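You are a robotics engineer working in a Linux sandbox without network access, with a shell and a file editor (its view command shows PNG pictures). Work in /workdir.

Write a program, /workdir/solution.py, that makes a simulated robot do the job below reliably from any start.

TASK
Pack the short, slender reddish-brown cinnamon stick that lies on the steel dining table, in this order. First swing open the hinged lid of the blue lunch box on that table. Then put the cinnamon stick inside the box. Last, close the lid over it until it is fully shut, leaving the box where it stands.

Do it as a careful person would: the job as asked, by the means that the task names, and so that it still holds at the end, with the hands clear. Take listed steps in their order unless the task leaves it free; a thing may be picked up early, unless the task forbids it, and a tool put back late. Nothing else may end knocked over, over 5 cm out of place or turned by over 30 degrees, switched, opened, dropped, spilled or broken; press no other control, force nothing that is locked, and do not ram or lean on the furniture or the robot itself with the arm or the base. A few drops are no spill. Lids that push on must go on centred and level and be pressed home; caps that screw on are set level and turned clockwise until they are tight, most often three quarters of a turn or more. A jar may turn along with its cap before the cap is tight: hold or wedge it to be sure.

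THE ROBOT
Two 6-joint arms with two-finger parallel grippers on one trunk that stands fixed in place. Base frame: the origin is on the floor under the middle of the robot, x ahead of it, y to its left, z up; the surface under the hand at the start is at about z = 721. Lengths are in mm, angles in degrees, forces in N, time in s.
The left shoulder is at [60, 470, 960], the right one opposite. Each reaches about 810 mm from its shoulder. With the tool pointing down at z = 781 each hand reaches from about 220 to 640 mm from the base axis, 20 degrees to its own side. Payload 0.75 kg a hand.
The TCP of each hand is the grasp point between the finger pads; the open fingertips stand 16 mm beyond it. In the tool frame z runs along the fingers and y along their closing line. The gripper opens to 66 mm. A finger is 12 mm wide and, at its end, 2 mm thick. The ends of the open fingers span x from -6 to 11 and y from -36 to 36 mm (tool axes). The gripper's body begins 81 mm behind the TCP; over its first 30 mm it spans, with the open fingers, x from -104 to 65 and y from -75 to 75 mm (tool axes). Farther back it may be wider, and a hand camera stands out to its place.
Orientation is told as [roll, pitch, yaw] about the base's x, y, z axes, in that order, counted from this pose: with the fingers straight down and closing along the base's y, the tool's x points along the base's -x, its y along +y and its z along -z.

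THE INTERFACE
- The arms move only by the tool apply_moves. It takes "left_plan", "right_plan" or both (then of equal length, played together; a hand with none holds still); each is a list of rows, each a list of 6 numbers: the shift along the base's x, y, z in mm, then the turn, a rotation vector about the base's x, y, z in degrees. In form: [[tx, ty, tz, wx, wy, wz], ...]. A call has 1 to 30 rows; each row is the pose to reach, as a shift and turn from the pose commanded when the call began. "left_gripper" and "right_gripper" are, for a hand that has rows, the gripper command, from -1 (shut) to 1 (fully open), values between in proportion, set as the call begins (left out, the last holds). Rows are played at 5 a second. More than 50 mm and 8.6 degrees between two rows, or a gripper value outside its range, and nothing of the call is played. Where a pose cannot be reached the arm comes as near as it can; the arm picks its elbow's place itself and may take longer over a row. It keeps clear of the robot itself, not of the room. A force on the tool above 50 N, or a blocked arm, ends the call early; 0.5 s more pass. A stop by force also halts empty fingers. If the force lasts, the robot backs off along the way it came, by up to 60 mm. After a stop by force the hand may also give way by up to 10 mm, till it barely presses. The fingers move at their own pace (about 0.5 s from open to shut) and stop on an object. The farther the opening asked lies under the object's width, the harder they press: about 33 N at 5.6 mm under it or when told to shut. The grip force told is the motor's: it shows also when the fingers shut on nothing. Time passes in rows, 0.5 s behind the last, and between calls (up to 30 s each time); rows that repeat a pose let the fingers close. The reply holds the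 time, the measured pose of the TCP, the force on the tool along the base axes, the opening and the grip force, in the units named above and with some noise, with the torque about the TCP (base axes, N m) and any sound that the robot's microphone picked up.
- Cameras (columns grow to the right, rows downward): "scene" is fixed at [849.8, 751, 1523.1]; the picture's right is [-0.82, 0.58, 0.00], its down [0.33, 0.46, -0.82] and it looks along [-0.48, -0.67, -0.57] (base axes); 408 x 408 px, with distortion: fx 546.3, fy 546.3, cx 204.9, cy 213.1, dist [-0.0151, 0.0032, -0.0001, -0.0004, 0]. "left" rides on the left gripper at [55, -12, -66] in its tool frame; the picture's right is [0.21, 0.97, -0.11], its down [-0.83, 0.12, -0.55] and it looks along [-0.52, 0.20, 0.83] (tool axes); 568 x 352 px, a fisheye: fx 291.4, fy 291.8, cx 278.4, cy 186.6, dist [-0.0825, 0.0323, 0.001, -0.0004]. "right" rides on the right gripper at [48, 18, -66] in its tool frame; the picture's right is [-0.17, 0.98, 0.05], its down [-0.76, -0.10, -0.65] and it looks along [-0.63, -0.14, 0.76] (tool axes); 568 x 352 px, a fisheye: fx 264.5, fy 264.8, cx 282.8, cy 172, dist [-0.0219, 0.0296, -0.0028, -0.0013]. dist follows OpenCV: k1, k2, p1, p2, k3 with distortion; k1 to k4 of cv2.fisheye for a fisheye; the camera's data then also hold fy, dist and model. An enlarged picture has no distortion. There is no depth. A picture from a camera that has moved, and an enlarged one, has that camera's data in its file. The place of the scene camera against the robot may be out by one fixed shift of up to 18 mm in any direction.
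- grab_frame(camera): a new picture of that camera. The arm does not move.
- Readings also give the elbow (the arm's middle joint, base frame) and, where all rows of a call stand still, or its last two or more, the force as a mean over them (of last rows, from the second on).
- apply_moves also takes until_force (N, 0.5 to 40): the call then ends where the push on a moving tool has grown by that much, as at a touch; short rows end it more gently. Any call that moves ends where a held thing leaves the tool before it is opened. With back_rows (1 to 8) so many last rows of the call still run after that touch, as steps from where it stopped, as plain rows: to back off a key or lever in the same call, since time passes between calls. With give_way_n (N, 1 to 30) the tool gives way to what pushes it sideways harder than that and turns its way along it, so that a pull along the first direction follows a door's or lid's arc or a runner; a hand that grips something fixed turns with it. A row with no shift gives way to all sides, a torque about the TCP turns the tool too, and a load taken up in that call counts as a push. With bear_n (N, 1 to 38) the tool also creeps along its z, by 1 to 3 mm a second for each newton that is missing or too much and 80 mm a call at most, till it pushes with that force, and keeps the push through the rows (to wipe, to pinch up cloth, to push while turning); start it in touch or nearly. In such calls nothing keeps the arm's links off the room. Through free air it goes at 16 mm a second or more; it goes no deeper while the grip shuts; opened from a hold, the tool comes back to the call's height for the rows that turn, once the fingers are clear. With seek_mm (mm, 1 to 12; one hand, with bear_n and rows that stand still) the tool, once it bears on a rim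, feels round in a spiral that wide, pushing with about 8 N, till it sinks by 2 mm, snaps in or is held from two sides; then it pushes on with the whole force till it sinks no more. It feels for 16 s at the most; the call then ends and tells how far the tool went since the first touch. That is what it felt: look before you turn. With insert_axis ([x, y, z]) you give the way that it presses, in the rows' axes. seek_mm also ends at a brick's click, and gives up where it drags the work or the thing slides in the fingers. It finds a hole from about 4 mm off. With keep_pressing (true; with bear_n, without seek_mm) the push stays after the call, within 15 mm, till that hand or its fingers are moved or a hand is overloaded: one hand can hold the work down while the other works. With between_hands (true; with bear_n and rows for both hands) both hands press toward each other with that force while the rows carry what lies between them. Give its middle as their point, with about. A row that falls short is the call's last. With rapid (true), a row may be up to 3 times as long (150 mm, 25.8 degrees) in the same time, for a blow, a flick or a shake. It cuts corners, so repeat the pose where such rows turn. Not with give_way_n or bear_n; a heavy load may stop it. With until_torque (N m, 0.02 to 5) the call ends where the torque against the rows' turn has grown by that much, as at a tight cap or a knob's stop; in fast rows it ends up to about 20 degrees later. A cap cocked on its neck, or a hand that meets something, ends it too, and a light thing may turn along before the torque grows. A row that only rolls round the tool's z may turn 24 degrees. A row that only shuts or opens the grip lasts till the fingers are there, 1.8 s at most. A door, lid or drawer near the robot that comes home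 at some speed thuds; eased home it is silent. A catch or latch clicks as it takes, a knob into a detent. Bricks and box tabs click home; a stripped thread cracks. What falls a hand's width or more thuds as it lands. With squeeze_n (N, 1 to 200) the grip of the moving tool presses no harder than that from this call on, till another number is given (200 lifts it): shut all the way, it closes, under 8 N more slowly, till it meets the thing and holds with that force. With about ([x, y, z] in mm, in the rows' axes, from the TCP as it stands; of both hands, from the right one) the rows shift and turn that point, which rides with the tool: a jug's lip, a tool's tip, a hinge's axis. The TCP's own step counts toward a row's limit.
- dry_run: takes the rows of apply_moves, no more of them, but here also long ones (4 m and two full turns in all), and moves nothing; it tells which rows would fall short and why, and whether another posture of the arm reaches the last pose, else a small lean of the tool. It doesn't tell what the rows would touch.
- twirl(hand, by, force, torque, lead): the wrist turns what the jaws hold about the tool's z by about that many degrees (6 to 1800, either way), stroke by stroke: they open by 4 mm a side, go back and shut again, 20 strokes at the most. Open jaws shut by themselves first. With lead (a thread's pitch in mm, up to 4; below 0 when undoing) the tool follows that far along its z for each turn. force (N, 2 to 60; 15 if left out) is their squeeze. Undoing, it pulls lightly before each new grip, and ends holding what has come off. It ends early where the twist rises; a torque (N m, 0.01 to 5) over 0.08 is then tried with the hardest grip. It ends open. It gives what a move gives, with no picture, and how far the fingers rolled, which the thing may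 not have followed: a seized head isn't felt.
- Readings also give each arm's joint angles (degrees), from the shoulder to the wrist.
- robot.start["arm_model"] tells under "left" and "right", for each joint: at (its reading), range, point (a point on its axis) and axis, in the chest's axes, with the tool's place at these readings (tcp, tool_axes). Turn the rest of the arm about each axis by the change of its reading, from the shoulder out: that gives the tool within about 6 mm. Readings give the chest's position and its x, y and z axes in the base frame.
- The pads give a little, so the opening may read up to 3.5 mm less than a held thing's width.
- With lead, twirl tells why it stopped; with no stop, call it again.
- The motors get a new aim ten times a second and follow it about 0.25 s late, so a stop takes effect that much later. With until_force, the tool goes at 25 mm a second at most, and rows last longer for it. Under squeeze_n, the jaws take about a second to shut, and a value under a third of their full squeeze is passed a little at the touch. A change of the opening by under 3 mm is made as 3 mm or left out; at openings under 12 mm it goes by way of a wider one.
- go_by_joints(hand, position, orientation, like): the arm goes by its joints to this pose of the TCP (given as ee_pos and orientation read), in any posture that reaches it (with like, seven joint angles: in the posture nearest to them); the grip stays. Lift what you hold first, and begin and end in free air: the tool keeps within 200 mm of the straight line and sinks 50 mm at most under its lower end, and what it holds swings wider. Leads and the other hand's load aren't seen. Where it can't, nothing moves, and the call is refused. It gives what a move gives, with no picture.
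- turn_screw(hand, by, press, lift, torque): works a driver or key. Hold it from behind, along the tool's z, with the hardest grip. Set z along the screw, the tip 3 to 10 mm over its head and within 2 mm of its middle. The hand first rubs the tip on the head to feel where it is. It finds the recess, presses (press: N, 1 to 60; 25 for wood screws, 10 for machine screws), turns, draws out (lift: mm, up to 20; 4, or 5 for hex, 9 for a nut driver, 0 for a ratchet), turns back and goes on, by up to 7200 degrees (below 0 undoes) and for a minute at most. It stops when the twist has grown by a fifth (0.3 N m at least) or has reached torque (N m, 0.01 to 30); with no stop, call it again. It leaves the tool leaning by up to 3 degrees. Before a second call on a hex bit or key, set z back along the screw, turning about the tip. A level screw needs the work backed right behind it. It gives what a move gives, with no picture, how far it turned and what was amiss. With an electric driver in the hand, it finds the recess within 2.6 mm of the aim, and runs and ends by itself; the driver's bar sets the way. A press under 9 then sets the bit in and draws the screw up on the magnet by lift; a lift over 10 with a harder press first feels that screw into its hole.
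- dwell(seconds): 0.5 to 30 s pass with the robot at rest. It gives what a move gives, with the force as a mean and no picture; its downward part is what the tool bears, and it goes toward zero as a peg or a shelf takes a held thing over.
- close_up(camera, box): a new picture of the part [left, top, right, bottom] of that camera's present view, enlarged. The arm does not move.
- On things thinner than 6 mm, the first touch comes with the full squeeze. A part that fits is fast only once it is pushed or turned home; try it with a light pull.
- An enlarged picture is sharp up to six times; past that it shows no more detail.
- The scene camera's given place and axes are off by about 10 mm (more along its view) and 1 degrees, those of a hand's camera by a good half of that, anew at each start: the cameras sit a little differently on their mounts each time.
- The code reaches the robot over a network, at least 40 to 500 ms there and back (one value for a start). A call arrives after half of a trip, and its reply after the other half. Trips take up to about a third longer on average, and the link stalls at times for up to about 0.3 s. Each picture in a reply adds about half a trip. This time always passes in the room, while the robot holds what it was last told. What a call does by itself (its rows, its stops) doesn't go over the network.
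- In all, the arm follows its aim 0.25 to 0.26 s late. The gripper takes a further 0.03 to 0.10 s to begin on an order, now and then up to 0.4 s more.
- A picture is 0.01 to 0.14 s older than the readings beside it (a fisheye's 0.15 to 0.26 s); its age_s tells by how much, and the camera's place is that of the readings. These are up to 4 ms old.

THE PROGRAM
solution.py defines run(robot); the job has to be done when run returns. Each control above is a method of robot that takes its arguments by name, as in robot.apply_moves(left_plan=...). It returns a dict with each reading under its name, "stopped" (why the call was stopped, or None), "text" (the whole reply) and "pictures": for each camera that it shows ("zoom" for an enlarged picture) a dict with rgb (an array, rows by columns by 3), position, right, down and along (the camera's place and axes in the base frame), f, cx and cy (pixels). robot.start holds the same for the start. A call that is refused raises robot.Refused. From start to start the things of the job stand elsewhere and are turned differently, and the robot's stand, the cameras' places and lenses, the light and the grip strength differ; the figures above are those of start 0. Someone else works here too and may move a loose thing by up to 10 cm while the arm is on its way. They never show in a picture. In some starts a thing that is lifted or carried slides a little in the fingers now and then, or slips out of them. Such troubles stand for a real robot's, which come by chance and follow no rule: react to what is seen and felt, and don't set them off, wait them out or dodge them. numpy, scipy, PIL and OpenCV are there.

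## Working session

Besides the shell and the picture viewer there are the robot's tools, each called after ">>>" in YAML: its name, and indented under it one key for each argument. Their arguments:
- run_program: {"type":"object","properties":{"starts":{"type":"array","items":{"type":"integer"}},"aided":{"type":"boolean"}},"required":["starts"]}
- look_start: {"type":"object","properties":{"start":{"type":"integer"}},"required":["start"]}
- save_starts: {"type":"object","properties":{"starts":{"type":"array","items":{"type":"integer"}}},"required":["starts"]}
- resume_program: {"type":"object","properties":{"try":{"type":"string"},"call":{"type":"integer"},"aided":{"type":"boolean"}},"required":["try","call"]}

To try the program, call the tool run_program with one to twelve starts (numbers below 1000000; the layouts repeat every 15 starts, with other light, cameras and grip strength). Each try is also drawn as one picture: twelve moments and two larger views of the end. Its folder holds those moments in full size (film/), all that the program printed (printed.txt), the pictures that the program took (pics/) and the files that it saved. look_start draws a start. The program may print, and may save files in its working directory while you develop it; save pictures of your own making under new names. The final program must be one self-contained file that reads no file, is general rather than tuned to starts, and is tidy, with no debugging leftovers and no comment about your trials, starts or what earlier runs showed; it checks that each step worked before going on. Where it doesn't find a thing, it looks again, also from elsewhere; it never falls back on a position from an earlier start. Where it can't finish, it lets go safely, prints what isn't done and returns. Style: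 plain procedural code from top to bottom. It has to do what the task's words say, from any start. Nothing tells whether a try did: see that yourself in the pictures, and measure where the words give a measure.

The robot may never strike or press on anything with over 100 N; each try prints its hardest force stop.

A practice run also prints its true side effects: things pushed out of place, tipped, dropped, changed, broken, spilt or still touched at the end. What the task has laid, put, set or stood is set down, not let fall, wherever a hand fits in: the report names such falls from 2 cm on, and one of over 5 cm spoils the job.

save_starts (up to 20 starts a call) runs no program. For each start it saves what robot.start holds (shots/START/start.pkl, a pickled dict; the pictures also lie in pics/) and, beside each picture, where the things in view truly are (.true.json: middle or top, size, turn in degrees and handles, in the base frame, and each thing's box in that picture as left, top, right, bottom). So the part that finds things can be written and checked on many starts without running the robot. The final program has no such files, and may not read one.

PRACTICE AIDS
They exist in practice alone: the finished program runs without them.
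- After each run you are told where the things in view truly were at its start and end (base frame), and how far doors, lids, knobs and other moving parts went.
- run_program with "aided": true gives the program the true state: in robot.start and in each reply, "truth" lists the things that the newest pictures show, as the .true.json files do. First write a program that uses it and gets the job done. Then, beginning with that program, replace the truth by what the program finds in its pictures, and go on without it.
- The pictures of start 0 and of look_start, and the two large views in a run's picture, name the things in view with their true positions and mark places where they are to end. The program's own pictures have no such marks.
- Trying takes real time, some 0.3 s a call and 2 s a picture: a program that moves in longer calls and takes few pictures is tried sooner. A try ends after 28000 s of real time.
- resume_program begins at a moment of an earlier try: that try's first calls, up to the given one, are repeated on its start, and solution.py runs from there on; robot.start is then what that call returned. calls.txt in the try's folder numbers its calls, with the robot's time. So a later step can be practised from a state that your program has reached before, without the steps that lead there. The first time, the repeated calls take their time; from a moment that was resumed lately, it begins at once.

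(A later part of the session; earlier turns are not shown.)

```bash
cd /workdir && sed -n 1,420p src/e_task.py
```

```text
# ---------------------------------------------------------------- looking round

LATCHED = {0: .3}
PLAIN = .75  # so much of the box's outline matches in a plain view


def gaze(hand, target, azimuth, dip, distance):
    """A view of a point from a hand's camera, as nearly along the given direction as the arm allows."""
    park(OTHER[hand])
    now, beside, choices = joints(hand), balls_now(OTHER[hand]), []
    for turn, steeper, roll, farther in product(range(-180, 180, 20), (-15, 0, 15), range(0, 360, 45), (-30, 0, 80, 200)):
        sight = pointing(azimuth + turn, dip + steeper, roll)
        axes = sight @ rot(Y, 26)
        q = inverse(hand, target - sight @ Z * (distance + farther) - axes @ [52, 0, -66], axes)
        if q is not None and leeway(hand, q) > 5 and q[2] > 38:
            choices.append((abs(turn) + abs(steeper) + abs(farther) / 2 + np.abs(q - now).sum() / 20, q))
    for _, q in sorted(choices, key=lambda choice: choice[0]):
        if clearance(hand, q, 66, S.known[BOX], beside) > 35:
            travel(hand, q, 66)
            return take_view(hand)
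    raise Setback("the %s hand finds no place to look from" % hand)


def nearer_hand(point):
    return "left" if point[1] > 0 else "right"


def start_estimate(box):
    S.known = np.r_[box, np.zeros(30)]
    S.spread = np.diag(np.square(BOX_SPREAD + SCENE_SPREAD + LASTING_SPREAD * 2 + PASSING_SPREAD * 2))


def overviews():
    """Views of the whole table, with the arms here and there."""
    yield take_view("scene")
    stand_clear()
    yield take_view("scene")
    for hand, side in SIDE.items():
        yield gaze(hand, np.array([460, 100 * side, S.known[2]]), -30 * side, 60, 420)


def survey(_):
    """Find the box and which way it faces, and learn how the cameras and arms truly stand."""
    start_estimate(S.known[BOX])
    if not any(adopt(box_fits(view, LATCHED, 0, 75)) for view in overviews()):
        raise Setback("the lunch box was not found")
    note('scene', box_err()) #D
    stand_clear()
    middle = from_box([0, 0, 35], S.known)
    views = [zoom_view(take_view("scene"), middle, 170)]
    for hand in SIDE:
        own, azimuth = [take_view(hand)], heading(middle - shoulder(hand))
        across = (S.known[3] - azimuth) % 180 - 90
        for turn, dip in ((across, 35), (across - 80 * np.sign(across), 45), (across / 2, 75)):
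            own.append(gaze(hand, middle, azimuth + turn, dip, 250))
        S.seat[hand] = seat_camera(own)
        note('seat', hand, S.seat[hand]) #D
        views += own[1:]
    start_estimate(S.known[BOX])
    votes = [front_evidence(view) for view in views if adopt(box_fits(view, LATCHED, 0, 75)) and view["camera"] in SIDE]
    note('votes', np.array(votes)) #D
    facing = unit(S.known[:2]) @ rot(Z, S.known[3])[:2, 1]
    S.known[3] += 180 * (sum(votes) + 2 * facing < 0)
    start_estimate(S.known[BOX])
    matched = [view["camera"] for view in views if adopt([fit_box(view, S.known[BOX], 0, .3, 40)])]
    note('fit', matched, box_err(), joint_error('left'), joint_error('right')) #D
    if min(map(matched.count, SIDE)) < 2:
        raise Setback("the lunch box was not seen plainly")
    S.home = S.known[BOX]
    find_stick(views[1:])
    return True


def find_stick(views):
    """Place the stick where two views from different sides show one; look round until they do."""
    stand_clear()
    views, sightings, S.stick = [take_view("scene")] + views, [], None
    places = [np.array([x, y * side, S.known[2]]) for x, y in ((320, 80), (320, 200), (480, 100), (480, 260))
              for side in (1, -1)] * 2
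    for _ in range(24):
        if not views and places:
            place = places.pop(0)
            views = [gaze(nearer_hand(place), place, S.dice.uniform(-60, 60), 65, 320)]
        if not views:
            break
        view = views.pop(0)
        for ends in sticks_in(view):
            sight = unit(ends.mean(0) - camera_pose(view)[0])
            for other, other_sight in sightings:
                parallel = abs(unit(ends[1] - ends[0]) @ unit(other[1] - other[0])) > .95
                if parallel and np.linalg.norm((ends - other).mean(0)) < 40 and sight @ other_sight < .95:
                    S.stick = ends
                    note('stick', stick_err()) #D
                    return
            sightings.append((ends, sight))
            places.insert(0, ends.mean(0))
    raise Setback("the cinnamon stick was not found")


def refit_box(view, lids):
    """Bring the estimate up to date from a new view. A box that others have moved belongs where it stands now."""
    before = S.known[BOX]
    match = adopt(box_fits(view, lids, 8 if S.touched else 1))
    note('check', view['camera'], bool(match), float(match), box_err(), view['camera'] in SIDE and joint_error(view['camera'])) #D
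    if box_shift(before, S.known) > 20 and not S.touched:
        S.home += S.known[BOX] - before
    S.touched &= match < PLAIN
    return match


def likely_lids(view):
    score = likeness(view, blue_mask(view))
    best = max((AJAR, 15, 30, 45, 60, 80, LID_OPEN), key=lambda lid: score(np.r_[S.known[:5], lid]))
    return {best: 12, AJAR: 3, LID_OPEN: 2}


def look_at_lid():
    """Look at the box from its front until there is no doubt. Tells by how much its lid is open: 0 if it is latched."""
    first, match = nearer_hand(from_box([0, -200, 0], S.known)), 0
    for hand, (turn, dip, distance) in product((first, OTHER[first]), ((0, 35, 270), (25, 35, 290), (-35, 45, 360))):
        before, earlier = S.known[BOX], match
        view = gaze(hand, from_box([0, 0, 45 + before[5] / 3], before), before[3] + 90 + turn, dip, distance)
        match = refit_box(view, likely_lids(view))
        sure = match > PLAIN and abs(S.known[5] - AJAR) > .6
        if box_shift(before, S.known) < 15 and (sure or match and earlier):
            note('LID', S.known[5], true_box()[5]) #D
            S.known[5] *= S.known[5] > AJAR
            return S.known[5]
    raise Setback("the lunch box is out of sight")


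def approach(hand, start):
    """Go to the posture that a piece of work starts from, and make sure that the box is still in its place."""
    travel(hand, start, 66)
    before = S.known[BOX]
    if not refit_box(take_view(hand), {before[5]: .3 + before[5] / 60}):
        raise Setback("the %s hand does not see the box" % hand)
    if box_shift(before, S.known) > 20:
        raise Setback("the box has been moved")
    return S.known[BOX]


# ---------------------------------------------------------------- pressing and pushing with shut fingers

def touching(box, spot, axes):
    """The pose that sets the fingertips on a spot of the box; the spot and the axes are in its frame."""
    axes = rot(Z, box[3]) @ axes
    return from_box(spot, box) - axes @ TIP, axes


def press_plans(box, spot):
    for hand, azimuth, dip, roll in product(SIDE, range(0, 360, 20), (85, 70, 55, 40), (0, 180)):
        axes = pointing(azimuth, dip, roll)
        place = touching(box, spot, axes)
        path = workable(hand, [raised(place, 40, 40), place, raised(place, 40)], 0, box, 10)
        if path:
            cost = 1.5 * tightness(hand, path) - dip / 2 + whim()
            yield SimpleNamespace(cost=cost, hand=hand, axes=axes, start=path[0])


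def press_shut():
    """Press on the lid over its catch, harder and harder, until that clicks. Tells whether it did."""
    spot = [0, -46, 72]
    plan = cheapest(press_plans(S.known[BOX], spot), "the lid's top")
    park(OTHER[plan.hand])
    place = touching(approach(plan.hand, plan.start), spot, plan.axes)
    glide(plan.hand, *raised(place, 30), opening=0)
    settle(plan.hand, *raised(place, 10))
    still, force, clicked = reach(plan.hand, [place]), 0, False
    while force < 40 and not clicked:
        force += 4
        bear_down(plan.hand, still * 2, [force - 2, force])
        clicked = "click" in S.last["text"]
    note('PRESS', force) #D
    bear_down(plan.hand, still * 5, np.linspace(force, 0, 5))
    glide(plan.hand, *raised(place, 40))
    return clicked


@lru_cache(None)
def wall_touches():
    """Ways for shut fingers to meet the middle of the lid's rear wall, in the box's frame.

    The contact is a point of the tool; the slope tells how steeply it bears down."""
    fingers = np.array([finger(1, 2), finger(-1, 2)])
    edges, touches = np.linspace(fingers[:, :-4], fingers[:, 4:], 30).reshape(-1, 3), []
    skews = np.unique(np.outer((1, -1), (0, 25, 45, 60, 70, 80, 90, 110, 135, 165)))
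    for skew, dip, roll in product(skews, (28, 42, 56, 80), range(0, 360, 90)):
        axes = pointing(skew - 90, dip, roll)
        x, y, z = ((edges - TIP) @ axes.T + Z * 51).T
        depths, higher = (np.interp(z + lift, LID[6::28, 2], LID[6::28, 1], right=-99) - y for lift in (0, 8))
        k, slope = depths.argmax(), np.degrees(np.arctan((depths.max() - higher.max()) / 8))
        touches.append(SimpleNamespace(tip=np.array([-x[k] / 2, depths[k], 51]), axes=axes, contact=edges[k], slope=slope,
                                       cost=slope + abs(x[k]) / 2 + abs(skew) / 10 + abs(dip - 40) / 5))
        touches[-1].how = int(skew), dip, roll, round(x[k]), round(slope) #D
    return ranked(touch for touch in touches if touch.slope < 72)


def at_wall(box, touch, along, gap=0, wall=0):
    """The pose of a touch so far along a wall. The walls count in quarter turns from the rear one."""
    turn = rot(Z, 90 * wall)
    return touching(box, turn @ (touch.tip + [along, gap + 34 * (wall % 2), 0]), turn @ touch.axes)


def off_stick(box):
    return S.stick is None or box_gap(S.stick, box).min() > 25


def pushes(box, goal, wall, along):
    """Pushes on one spot of a wall that bring the shut box nearer a place and keep it off the stick.

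    The box goes square to that wall, and turns where the push misses its middle."""
    frame = rot(Z, box[3] + 90 * wall)
    for distance in range(8, 150, 4):
        turn = -along * distance / (along ** 2 + FRICTION_RADIUS ** 2)
        place = box + np.r_[frame @ [turn / 2, -1, 0] * (distance + turn * along), np.degrees(turn), 0, 0]
        if box_shift(place, goal) < box_shift(box, goal) - 4 and abs(turn) < .27 and off_stick(place):
            cost = 4 * box_shift(place, goal) + 2 * abs(place[3] - goal[3])
            yield SimpleNamespace(cost=cost, wall=wall, along=along, shift=-distance * frame @ Y, place=place)


def push_plans(box, goal):
    """The best way to push the box toward a place, for each spot on its walls."""
    for wall, lever in product(range(4), (0, -.5, .5, -1, 1)):
        along = lever * (60, 32)[wall % 2]
        choices, plans = ranked(pushes(box, goal, wall, along)), []
        for touch, hand in product(wall_touches(), SIDE):
            if not choices or len(plans) > 20:
                break
            start, (position, axes) = (at_wall(box, touch, along, gap, wall) for gap in (11, 0))
            path = workable(hand, [raised(start, 35, 25), start], 0, box, 3)
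            for push in choices if path else ():
                end = position + push.shift, axes
                if solve(hand, [start, end, raised(end, 45)], np.sign(path[0][4]), 2):
                    cost = push.cost + touch.cost + 2 * tightness(hand, path) + whim()
                    plans.append(SimpleNamespace(cost=cost, hand=hand, touch=touch, push=push, start=path[0]))
                    break
        yield from ranked(plans)[:1]


def push_routes(box, goal):
    """First pushes toward a place. Their cost takes in the push that has to follow."""
    for plan in push_plans(box, goal):
        plan.cost += min([0] + [25 + sequel.cost - plan.push.cost for sequel in push_plans(plan.push.place, goal)])
        yield plan


def push_box(goal):
    before = S.known[BOX]
    plan = cheapest(push_routes(before, goal), "the box's wall")
    hand, push = plan.hand, plan.push
    note('GOAL', (goal - before)[[0, 1, 3]], push.wall, push.along, (push.place - before)[[0, 1, 3]], plan.touch.how) #D
    park(OTHER[hand])
    box = approach(hand, plan.start)
    start, (position, axes) = (at_wall(box, plan.touch, push.along, gap, push.wall) for gap in (11, 0))
    glide(hand, *raised(start, 30), opening=0)
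    settle(hand, *start)
    glide(hand, position + push.shift, axes, 4)
    S.known[BOX], S.touched = box + push.place - before, True
    glide(hand, start[0] + push.shift + Z * 45, axes)


# ---------------------------------------------------------------- the catch

CLAW, CLAW_OPENING, LIP_END = np.array([-1.25, 0, 16]), 32, 33


def prising(box, end, dip, twist, push):
    """The pose that sets the fingertips' upper corners either side of one end of the lip."""
    inward = rot(Z, box[3]) @ Y
    axes = rot(inward, -end * twist) @ pointing(heading(inward), dip)
    return from_box([end * LIP_END, -66.8, 41.5], box) + inward * push - axes @ CLAW, axes


def catch_plans(box):
    """Ways for the two arms to take the box between them."""
    touches = [touch for touch in wall_touches() if touch.cost < 39]
    for (front, rear), end in product(OTHER.items(), (1, -1)):
        for dip in (45, 50, 40, 55):
            poses = [prising(box, end, dip, *stage) for stage in ((28, -20), (28, 3), (8, 3), (-15, 3))]
            ahead = workable(front, [raised(poses[0], 25, 35), *poses], CLAW_OPENING, box, -4)
            if ahead:
                break
        for touch, aside in product(touches, (0, 12)) if ahead else ():
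            along = end * (LIP_END + aside)
            poses = [raised(at_wall(box, touch, along, 12), 35, 25), at_wall(box, touch, along)]
            behind = workable(rear, poses, 0, box, 0)
            if behind:
                cost = touch.cost + abs(dip - 46) + (aside + tightness(front, ahead) + tightness(rear, behind)) / 2
                yield SimpleNamespace(cost=cost + whim(), front=front, end=end, dip=dip, touch=touch, along=along,
                                      starts={front: ahead[0], rear: behind[0]})


def release_catch(plan):
    """Squeeze the box between the hands, harder with each try, and twist the claw until the catch gives."""
    squeeze, S.catch_tries = min(14 + 3 * S.catch_tries, 20), S.catch_tries + 1
    front, rear, claw, stop = plan.front, OTHER[plan.front], (plan.end, plan.dip), (plan.touch, plan.along)
    park(front)
    approach(rear, plan.starts[rear])
    box = approach(front, plan.starts[front])
    glide(rear, *raised(at_wall(box, *stop, 12), 30), opening=0)
    settle(rear, *at_wall(box, *stop, 7))
    glide(rear, *at_wall(box, *stop), 3)
    glide(front, *prising(box, *claw, 28, -20), opening=CLAW_OPENING)
    settle(front, *prising(box, *claw, 28, -9))
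    glide(front, *prising(box, *claw, 28, 3), 3)
    inward = rot(Z, box[3]) @ unit(np.array([plan.along - plan.end * LIP_END, 130, 0]))
    held = reach(rear, [at_wall(box, *stop)])
    holds = {front: SimpleNamespace(way=inward, down=.1, contact=CLAW, lowest=np.inf),
             rear: SimpleNamespace(way=-inward, down=.3, contact=plan.touch.contact, lowest=0)}

    def bear(twists, forces):
        """Squeeze the box and twist the claw. A hand that is borne upward presses down the harder."""
        paths = {front: reach(front, [prising(box, *claw, twist, 3) for twist in twists]), rear: held * len(twists)}
        play(paths, {hand: [strain(hand, q, (hold.way - hold.down * Z) * force, hold.contact)
                            for q, force in zip(paths[hand], forces)] for hand, hold in holds.items()})
        for hand, hold in holds.items():
            height = pose(hand)[0][2] - forward(hand, paths[hand][-1])[0][2]
            hold.lowest = min(hold.lowest, height)
            hold.down = min(hold.down + (height - hold.lowest) / 40, .65)

    bear([28] * 4, np.linspace(2, 10, 4))
    for twist, force in zip((25, 22, 18), np.linspace(10, squeeze, 4)[1:]):
        bear([twist + 1.5, twist], [force - 1, force])
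    for twist in range(15, -16, -3):
        bear([twist + 1.5, twist], [squeeze] * 2)
    bear([twist] * 6, np.linspace(squeeze, 0, 6))
    glide(front, *prising(box, *claw, twist, -20))
    glide(front, *raised(pose(front), 40))
    glide(rear, *raised(at_wall(box, *stop, 12), 35, 25))


# ---------------------------------------------------------------- swinging the lid

# A swing's stages are the lid's angle and how deep its rim lies in the fork. Spots on the rim are x, y and the
# heading that points inward. Tilts are those of the fingers against the lid, the best first; the gap follows them.
RIM_SPOTS = [(0, -66, 90), (-50, -66, 90), (50, -66, 90), (-92.5, -58.5, 45), (92.5, -58.5, 135),
             (-100, -25, 0), (100, -25, 180)]
PROPPING = SimpleNamespace(stages=[(1, -20), (1, 3), (7, 5), (15, 7), (25, 9), (25, -20)], spots=RIM_SPOTS[:1],
                           shut_tilts=(20, 30, 40, 50), wide_tilts=(-60,), gaps=(66, 66, 66))
RAISING = SimpleNamespace(stages=[(17, -20), (17, 25), (35, 25), (55, 25), (80, 25), (101, 25), (101, -20)],
                          spots=RIM_SPOTS[3:], shut_tilts=(20, 30, 40), wide_tilts=(0, 12, -12, -24, -35), gaps=(32, 44, 66))
LOWERING = SimpleNamespace(stages=[(105, -20), (105, 25), (80, 25), (55, 25), (30, 20), (14, 12), (7, 5), (5, -20)],
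                           spots=RIM_SPOTS, shut_tilts=(50, 42), wide_tilts=(0, 12, -12, -24, -35), gaps=(32, 44, 66))


def from_angle(swing, lid):
    """What is left of a swing from this angle of the lid on."""
    rest = [stage for stage in swing.stages[2:] if (stage[0] - lid) * np.sign(swing.stages[-1][0] - lid) > 3]
    return SimpleNamespace(**vars(swing) | {"stages": [(lid, -20), (lid, 25)] + rest})


def slant_at(fork, lid):
    return np.add(fork.shut, np.subtract(fork.wide, fork.shut) * max(lid - 5, 0) / 100)


def fork_gap(fork, lid):
    return np.interp(slant_at(fork, lid)[1], (-35, 0, 40), fork.gaps)


def forking(box, fork, lid, depth):
    """The pose that has the lid's rim on the lower finger, so far from its tip, and the other finger above the lid."""
    (x, y, inward), (skew, tilt) = fork.spot, slant_at(fork, lid)
    depth += (depth > 20) * max(0, -fork.wide[1]) / 4
    axes = rot(Z, box[3]) @ rot(X, -lid) @ pointing(inward, tilt, -90 * fork.lower) @ rot(Y, skew)
    return from_box(swung([x, y, 41], lid), box) - axes @ [3.4, fork.lower * fork_gap(fork, lid) / 2, 16 - depth], axes


def swing_plans(box, swing):
    """Ways for a fork to go along with the lid. It may turn on the rim between shut and wide open."""
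    lids = np.array([lid for lid, _ in swing.stages[:1] + swing.stages + swing.stages[-1:]])
    plans = []
    for hand, spot, lower, bend in product(SIDE, swing.spots, (1, -1), (1, -1)):
        def best_forks(slants, part):
            forks = []
            for shut, wide in slants:
                fork = SimpleNamespace(hand=hand, spot=spot, lower=lower, shut=shut, wide=wide, gaps=swing.gaps)
                poses = [forking(box, fork, *stage) for stage in swing.stages]
                path = solve(hand, compress([raised(poses[0], 10, 40), *poses, raised(poses[-1], 10, 40)], part), bend)
                if path and all(clearance(hand, q, 66, np.r_[box[:5], lid], None, True) > 5 for q, lid in zip(path, lids[part])):
                    askew = np.abs([shut[0] / 2, wide[0] / 2, shut[1] - swing.shut_tilts[0], wide[1] - swing.wide_tilts[0]])
                    fork.path, fork.cost = path, askew.sum() / 2 + tightness(hand, path) + whim()
                    forks.append(fork)
            return ranked(forks)[:4]

        shuts, wides = (list(product((0, -20, 20, -40, 40), tilts)) for tilts in (swing.shut_tilts, swing.wide_tilts))
        shuts = [fork.shut for fork in best_forks(product(shuts, wides[:1]), lids == lids.min())]
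        wides = [fork.wide for fork in best_forks(product(shuts[:1], wides), lids == lids.max())]
        plans += best_forks(product(shuts, wides), lids > 0)
    return plans


def raising_plans(box):
    """Ways for one hand to prop the lid up by its lip while the other sets its fork on the rim."""
    plans = []
    for prop, fork in product(swing_plans(box, PROPPING), swing_plans(box, RAISING)):
        if prop.hand != fork.hand and all(gap_between(arm_balls(prop.hand, p, 66), arm_balls(fork.hand, q, 66)) > 5
                                          for p, q in product(prop.path, fork.path[:4])):
            plans.append(SimpleNamespace(cost=prop.cost + fork.cost, prop=prop, fork=fork))
    return plans


def swing_lid(box, fork, stages):
    for first, second in zip(stages, stages[1:]):
        steps = np.linspace(first, second, int(np.abs(np.subtract(first, second)).max() / 2.5) + 3)[1:]
        opening = 66 if first[0] == second[0] else fork_gap(fork, second[0])
        follow(fork.hand, reach(fork.hand, [forking(box, fork, *step) for step in steps]), opening)
        S.known[5] = second[0]
    if stages[-1][1] < 0:
        glide(fork.hand, *raised(pose(fork.hand), 10, 40))


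def raise_lid(plan):
    prop, fork = plan.prop, plan.fork
    park(prop.hand)
    approach(fork.hand, fork.path[0])
    propped = approach(prop.hand, prop.path[0])
    settle(prop.hand, *forking(propped, prop, *PROPPING.stages[0]))
    swing_lid(propped, prop, PROPPING.stages[:-1])
    if not refit_box(take_view(fork.hand), {22: 8, AJAR: 3}) or S.known[5] < 14:
```

```bash
cd /workdir && sed -n 421,900p src/e_task.py; cat x_fault.py
```

```text
        swing_lid(propped, prop, PROPPING.stages[-2::-1])
        raise Setback("the lid did not come up")
    box = S.known[BOX]
    stages = from_angle(RAISING, min(box[5] - 5, 28)).stages
    settle(fork.hand, *forking(box, fork, *stages[0]))
    swing_lid(box, fork, stages[:3])
    swing_lid(propped, prop, PROPPING.stages[-2:])
    park(prop.hand)
    swing_lid(box, fork, stages[2:])


def fork_lid(swing):
    fork = cheapest(swing_plans(S.known[BOX], swing), "the lid's rim")
    park(OTHER[fork.hand])
    box = approach(fork.hand, fork.path[0])
    settle(fork.hand, *forking(box, fork, *swing.stages[0]))
    swing_lid(box, fork, swing.stages)


# ---------------------------------------------------------------- the stick

FLOOR_SPOTS = corners((0, -25, 25, -50, 50), (0, -12), [4])
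PINCH = np.array([3.4, 0, 10])  # where the stick's axis lies between the fingers
SQUEEZE = 5


def pinching(point, azimuth, lean, sway):
    """The pose that holds a stick lying along an azimuth. The hand leans along the stick and sways round it."""
    axes = rot(rot(Z, azimuth) @ X, sway) @ pointing(azimuth, 90 - lean)
    return point - axes @ PINCH, axes


def sighting(place, distance):
    """A pose drawn back along its camera's line of sight."""
    return place[0] + place[1] @ [.55, 0, -1] * distance, place[1]


def holding(hand):
    return 5 < S.last[hand + "_opening"] < 20


def laying(box, spot, turn, lean, sway):
    return pinching(from_box(spot, box), box[3] + turn, lean, sway)


def plan_laying(hand, box, lean, spots, start):
    """The best way to lay down, on one of these spots, a stick that was taken with this lean; or None."""
    ways = []
    for spot, turn, slope, sway in product(spots, range(0, 360, 30), (0, -12, 12, -24, 24), (0, -12, 12, -25, 25)):
        lay = spot + Z * (STICK_RADIUS + abs(slope) / 2.5), turn, lean + slope, sway
        place = laying(box, *lay)
        path = solve(hand, [raised(place, 60), place], 1, 2)
        if path:
            cost = np.linalg.norm(spot - spots[0]) / 10 + abs(slope) / 2 + abs(sway) / 3 + np.abs(path[0] - start).max() / 30
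            ways.append((cost + tightness(hand, path), lay, path))
    return next((way[:2] for way in sorted(ways, key=lambda way: way[0])
                 if all(clearance(hand, q, 28, box, None, True) > 12 for q in np.linspace(*way[2], 4))), None)


def packing_plans(box, stick, spots):
    """For each hand that can do it, the best way to take the stick up and lay it on one of these spots."""
    plans = []
    for hand in SIDE:
        takes = {}
        for flip, lean, sway in product((0, 180), range(-40, 41, 10), (0, -12, 12, -24, 24, -35, 35)):
            place = pinching(stick.mean(0), heading(stick[1] - stick[0]) + flip, lean, sway)
            path = solve(hand, [sighting(place, 90), place, raised(place, 65)], 1, 2)
            if path and all(clearance(hand, q, 50, box, None, True) > 6 for q in path):
                cost = abs(lean) / 2 + abs(sway) + tightness(hand, path) + whim()
                takes.setdefault(lean, []).append((cost, (flip, lean, sway), path[0]))
        for cost, take, start in sorted(map(min, takes.values())):
            way = plan_laying(hand, box, take[1], spots, start)
            if way:
                plans.append(SimpleNamespace(cost=cost + way[0], hand=hand, take=take, start=start, lay=way[1]))
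                break
    return plans


def handover_spots(box):
    """Spots on the table clear of the box (in its frame) that both arms reach best."""
    spots = corners(range(280, 521, 30), range(-60, 61, 20), [box[2]])
    spots = spots[np.minimum(box_gap(spots + Z * 30, box), box_gap(spots + Z * 150, box) - 30) > 55]
    spots = sorted(spots, key=lambda spot: max(np.linalg.norm(spot - shoulder(hand)) for hand in SIDE))
    return [(spot - box[:3]) @ rot(Z, box[3]) / box[4] for spot in spots[:4]]


def stick_plans(box):
    """Ways to lay the stick in the box; else ways to lay it where the other hand can take it there."""
    def helps(plan):
        stick = from_box(plan.lay[0] + np.outer([-25, 25], rot(Z, plan.lay[1]) @ X), box)
        return packing_plans(box, stick, FLOOR_SPOTS)

    return (packing_plans(box, S.stick, FLOOR_SPOTS)
            or [plan for spot in handover_spots(box) for plan in packing_plans(box, S.stick, [spot]) if helps(plan)])


def take_stick(plan):
    hand, (flip, lean, sway) = plan.hand, plan.take
    travel(hand, plan.start, 66)
    for distance in (45, 28):
        planned = S.stick
        S.stick = min(sticks_in(take_view(hand)), key=lambda ends: np.linalg.norm((ends - planned).mean(0)), default=None)
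        if S.stick is None:
            raise Setback("the stick is not where it was")
        S.stick = S.stick[::1 if (S.stick[1] - S.stick[0]) @ (planned[1] - planned[0]) > 0 else -1]
        note('stick', stick_err()) #D
        if np.linalg.norm(S.stick - planned, axis=1).max() > 22:
            raise Setback("the stick lies elsewhere now")
        place = pinching(S.stick.mean(0), heading(S.stick[1] - S.stick[0]) + flip, lean, sway)
        glide(hand, *sighting(place, distance))
    grip(hand, 36, 200)
    settle(hand, *raised(place, 18))
    touch_down(hand)
    for force in (3, 0, -3):
        ease_off(hand, force)
        grip(hand, 0, SQUEEZE)
        if S.last[hand + "_opening"] < 16:
            break
        grip(hand, 36, 200)
    glide(hand, *raised(pose(hand), 20), 4)
    if not holding(hand):
        raise Setback("the fingers missed the stick")


def carry(hand, place):
    """Take the stick to a pose at that pose's height, round the box where its lid is in the way."""
    box, goal = S.known[BOX], inverse(hand, *place)
    glide(hand, *raised(pose(hand), place[0][2] - pose(hand)[0][2]))
    halfway = forward(hand, (joints(hand) + goal) / 2)
    for point in [halfway[0], *from_box(corners((-150, 150), (-10, -70, -130), [0]), box)]:
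        station = solve(hand, [(np.r_[point[:2], place[0][2]], halfway[1])], 1)
        path = station and stepped(hand, [joints(hand), *station, goal], 14)
        if path and all(clearance(hand, q, 12, box) > 6 for q in path):
            return follow(hand, path)
    return travel(hand, goal)


def set_down(hand):
    touch_down(hand)
    ease_off(hand, 0)
    grip(hand, 28, SQUEEZE)
    glide(hand, *raised(pose(hand), 60))
    grip(hand, 66, 200)


def lay_stick(plan):
    hand, place = plan.hand, laying(S.known, *plan.lay)
    carry(hand, raised(place, 60))
    settle(hand, *raised(place, 18))
    set_down(hand)


# ---------------------------------------------------------------- the job

def within_reach(box):
    """Whether the hands can swing the lid both ways and lay the stick in, with the box in this place."""
    return stick_plans(np.r_[box[:5], LID_OPEN]) and swing_plans(box, LOWERING) and raising_plans(box)


def roomier_place(box):
    """The place nearest its own at which the hands get at the box, even after a push that strays a little."""
    strays = [side * stray for stray in np.diag([7, 7, 0, 3, 0, 0])[[3, 0, 1]] for side in (1, -1)]
    for distance, turn, azimuth in product(range(10, 150, 10), (0, -1, 1), range(0, 360, 30)):
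        place = S.home + np.r_[distance * rot(Z, S.home[3] + azimuth) @ X, turn * min(distance / 3.5, 12), 0, 0]
        beyond = place + (place - S.home) * 6 / distance
        if (box_shift(box, place) > 12 and off_stick(place) and all(any(catch_plans(place + stray)) for stray in strays)
                and any(push_plans(box, place)) and within_reach(place)
                and (distance < 20 or any(plan.cost < 130 for plan in push_routes(beyond, S.home)))):
            return place
    raise Setback("the arms cannot get at both sides of the box")


def open_lid(_):
    lid = look_at_lid()
    box = S.known[BOX]
    if lid > 90:
        return True
    if lid > 30:
        fork_lid(from_angle(RAISING, lid - 5))
    elif lid and within_reach(box):
        raise_lid(cheapest(raising_plans(box), "the lid's rim"))
    elif not lid and any(catch_plans(box)) and within_reach(box):
        release_catch(cheapest(catch_plans(box), "the catch"))
    else:
        push_box(roomier_place(box))
    return False


def pack_stick(_):
    if S.stick is None:
        middle = from_box([0, 0, 10], S.known)
        view = gaze(nearer_hand(middle), middle, S.known[3] + 90, 75, 240)
        if refit_box(view, {LID_OPEN: 2}) and stick_in_box(view):
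            return True
        find_stick([])
    plan = cheapest(stick_plans(S.known[BOX]), "the stick")
    park(OTHER[plan.hand])
    take_stick(plan)
    S.stick = None
    lay_stick(plan)
    return False


def close_lid(_):
    lid = look_at_lid()
    if lid > 30:
        fork_lid(from_angle(LOWERING, lid))
        return False
    clicked = press_shut()
    return look_at_lid() <= 2 * AJAR * clicked


def return_box(attempt):
    if box_shift(S.known, S.home) <= 15 + 3 * attempt:
        return True
    push_box(S.home)
    if look_at_lid():
        press_shut()
    return False


def let_go():
    """Set down what a hand holds, and draw both hands back from the work."""
    for hand in SIDE:
        with suppress(Setback, S.robot.Refused):
            if holding(hand):
                S.stick = None
                set_down(hand)
        with suppress(Setback, S.robot.Refused):
            if clearance(hand, joints(hand), S.last[hand + "_opening"], S.known[BOX]) < 20:
                glide(hand, *raised(pose(hand), 0, 45), 5)
            if not holding(hand):
                grip(hand, None, 200)


def carry_out(step, attempts):
    """Repeat a step, which looks and then acts, until it sees that its work is done."""
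    S.setbacks = 0
    for attempt in range(attempts):
        try:
            if step(attempt):
                return True
        except (Setback, S.robot.Refused) as trouble:
            print("Setback:", trouble)
            note('SETBACK', step.__name__, trouble) #D
            S.setbacks += 1
            let_go()
    return False


def begin(robot):
    S.robot, S.last, S.dice = robot, robot.start, np.random.default_rng(0)
    S.stick, S.touched, S.catch_tries = None, False, 0
    S.seat, S.aim, S.lead, S.sent = dict.fromkeys(SIDE, np.zeros(6)), {}, {}, {}
    start_estimate([450, 0, 721, 0, 1.05, 0])
    for hand in SIDE:
        come_to_rest(hand, np.zeros(6))


def run(robot):
    begin(robot)
    steps = [("find the box and the stick", survey, 3), ("open the lid", open_lid, 20),
             ("lay the stick in the box", pack_stick, 10), ("shut the lid", close_lid, 8),
             ("leave the box in its place", return_box, 9)]
    while steps and carry_out(*steps[0][1:]):
        print("Done:", steps.pop(0)[0])
    for name, _, _ in steps:
        print("Not done:", name)
    carry_out(stand_clear, 3)
_run = run
def experiment(robot):
    g = globals(); n = dict(carry=0, approach=0, plans=0, take=0)
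    rng = np.random.default_rng(int(abs(robot.start['left_ee_pos'][0]) * 10 + robot.start['right_ee_pos'][2] * 100))
    o_carry, o_look, o_pack, o_packing = carry, look_at_lid, pack_stick, packing_plans
    when = rng.integers(1, 4)
    def look2():
        lid = o_look(); n['approach'] += 1
        if n['approach'] == when:
            d = np.r_[rot(Z, rng.uniform(0, 360)) @ X * rng.uniform(30, 60), rng.uniform(-15, 15), 0, 0]
            S.known[BOX] += d; S.home = S.home + d; note('FAULT box', d); print('fault box', when, d.round())
        return lid
    def carry2(hand, place):
        n['carry'] += 1
        if n['carry'] == 1:
            glide(hand, *raised(pose(hand), place[0][2] - pose(hand)[0][2]))
            f = rng.uniform(.1, .55); print('fault drop', round(f, 2))
            follow(hand, stepped(hand, [joints(hand), joints(hand) * (1 - f) + f * inverse(hand, *place)], 14))
            grip(hand, 25, SQUEEZE); grip(hand, 0, SQUEEZE)
            raise Setback('FAULT drop')
        return o_carry(hand, place)
    def pack2(a):
        if a == 0:
            S.stick = S.stick + rot(Z, rng.choice([90, -90])) @ X * 80
        return o_pack(a)
    g.update(carry=carry2, look_at_lid=look2, pack_stick=pack2)
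    _run(robot)
```

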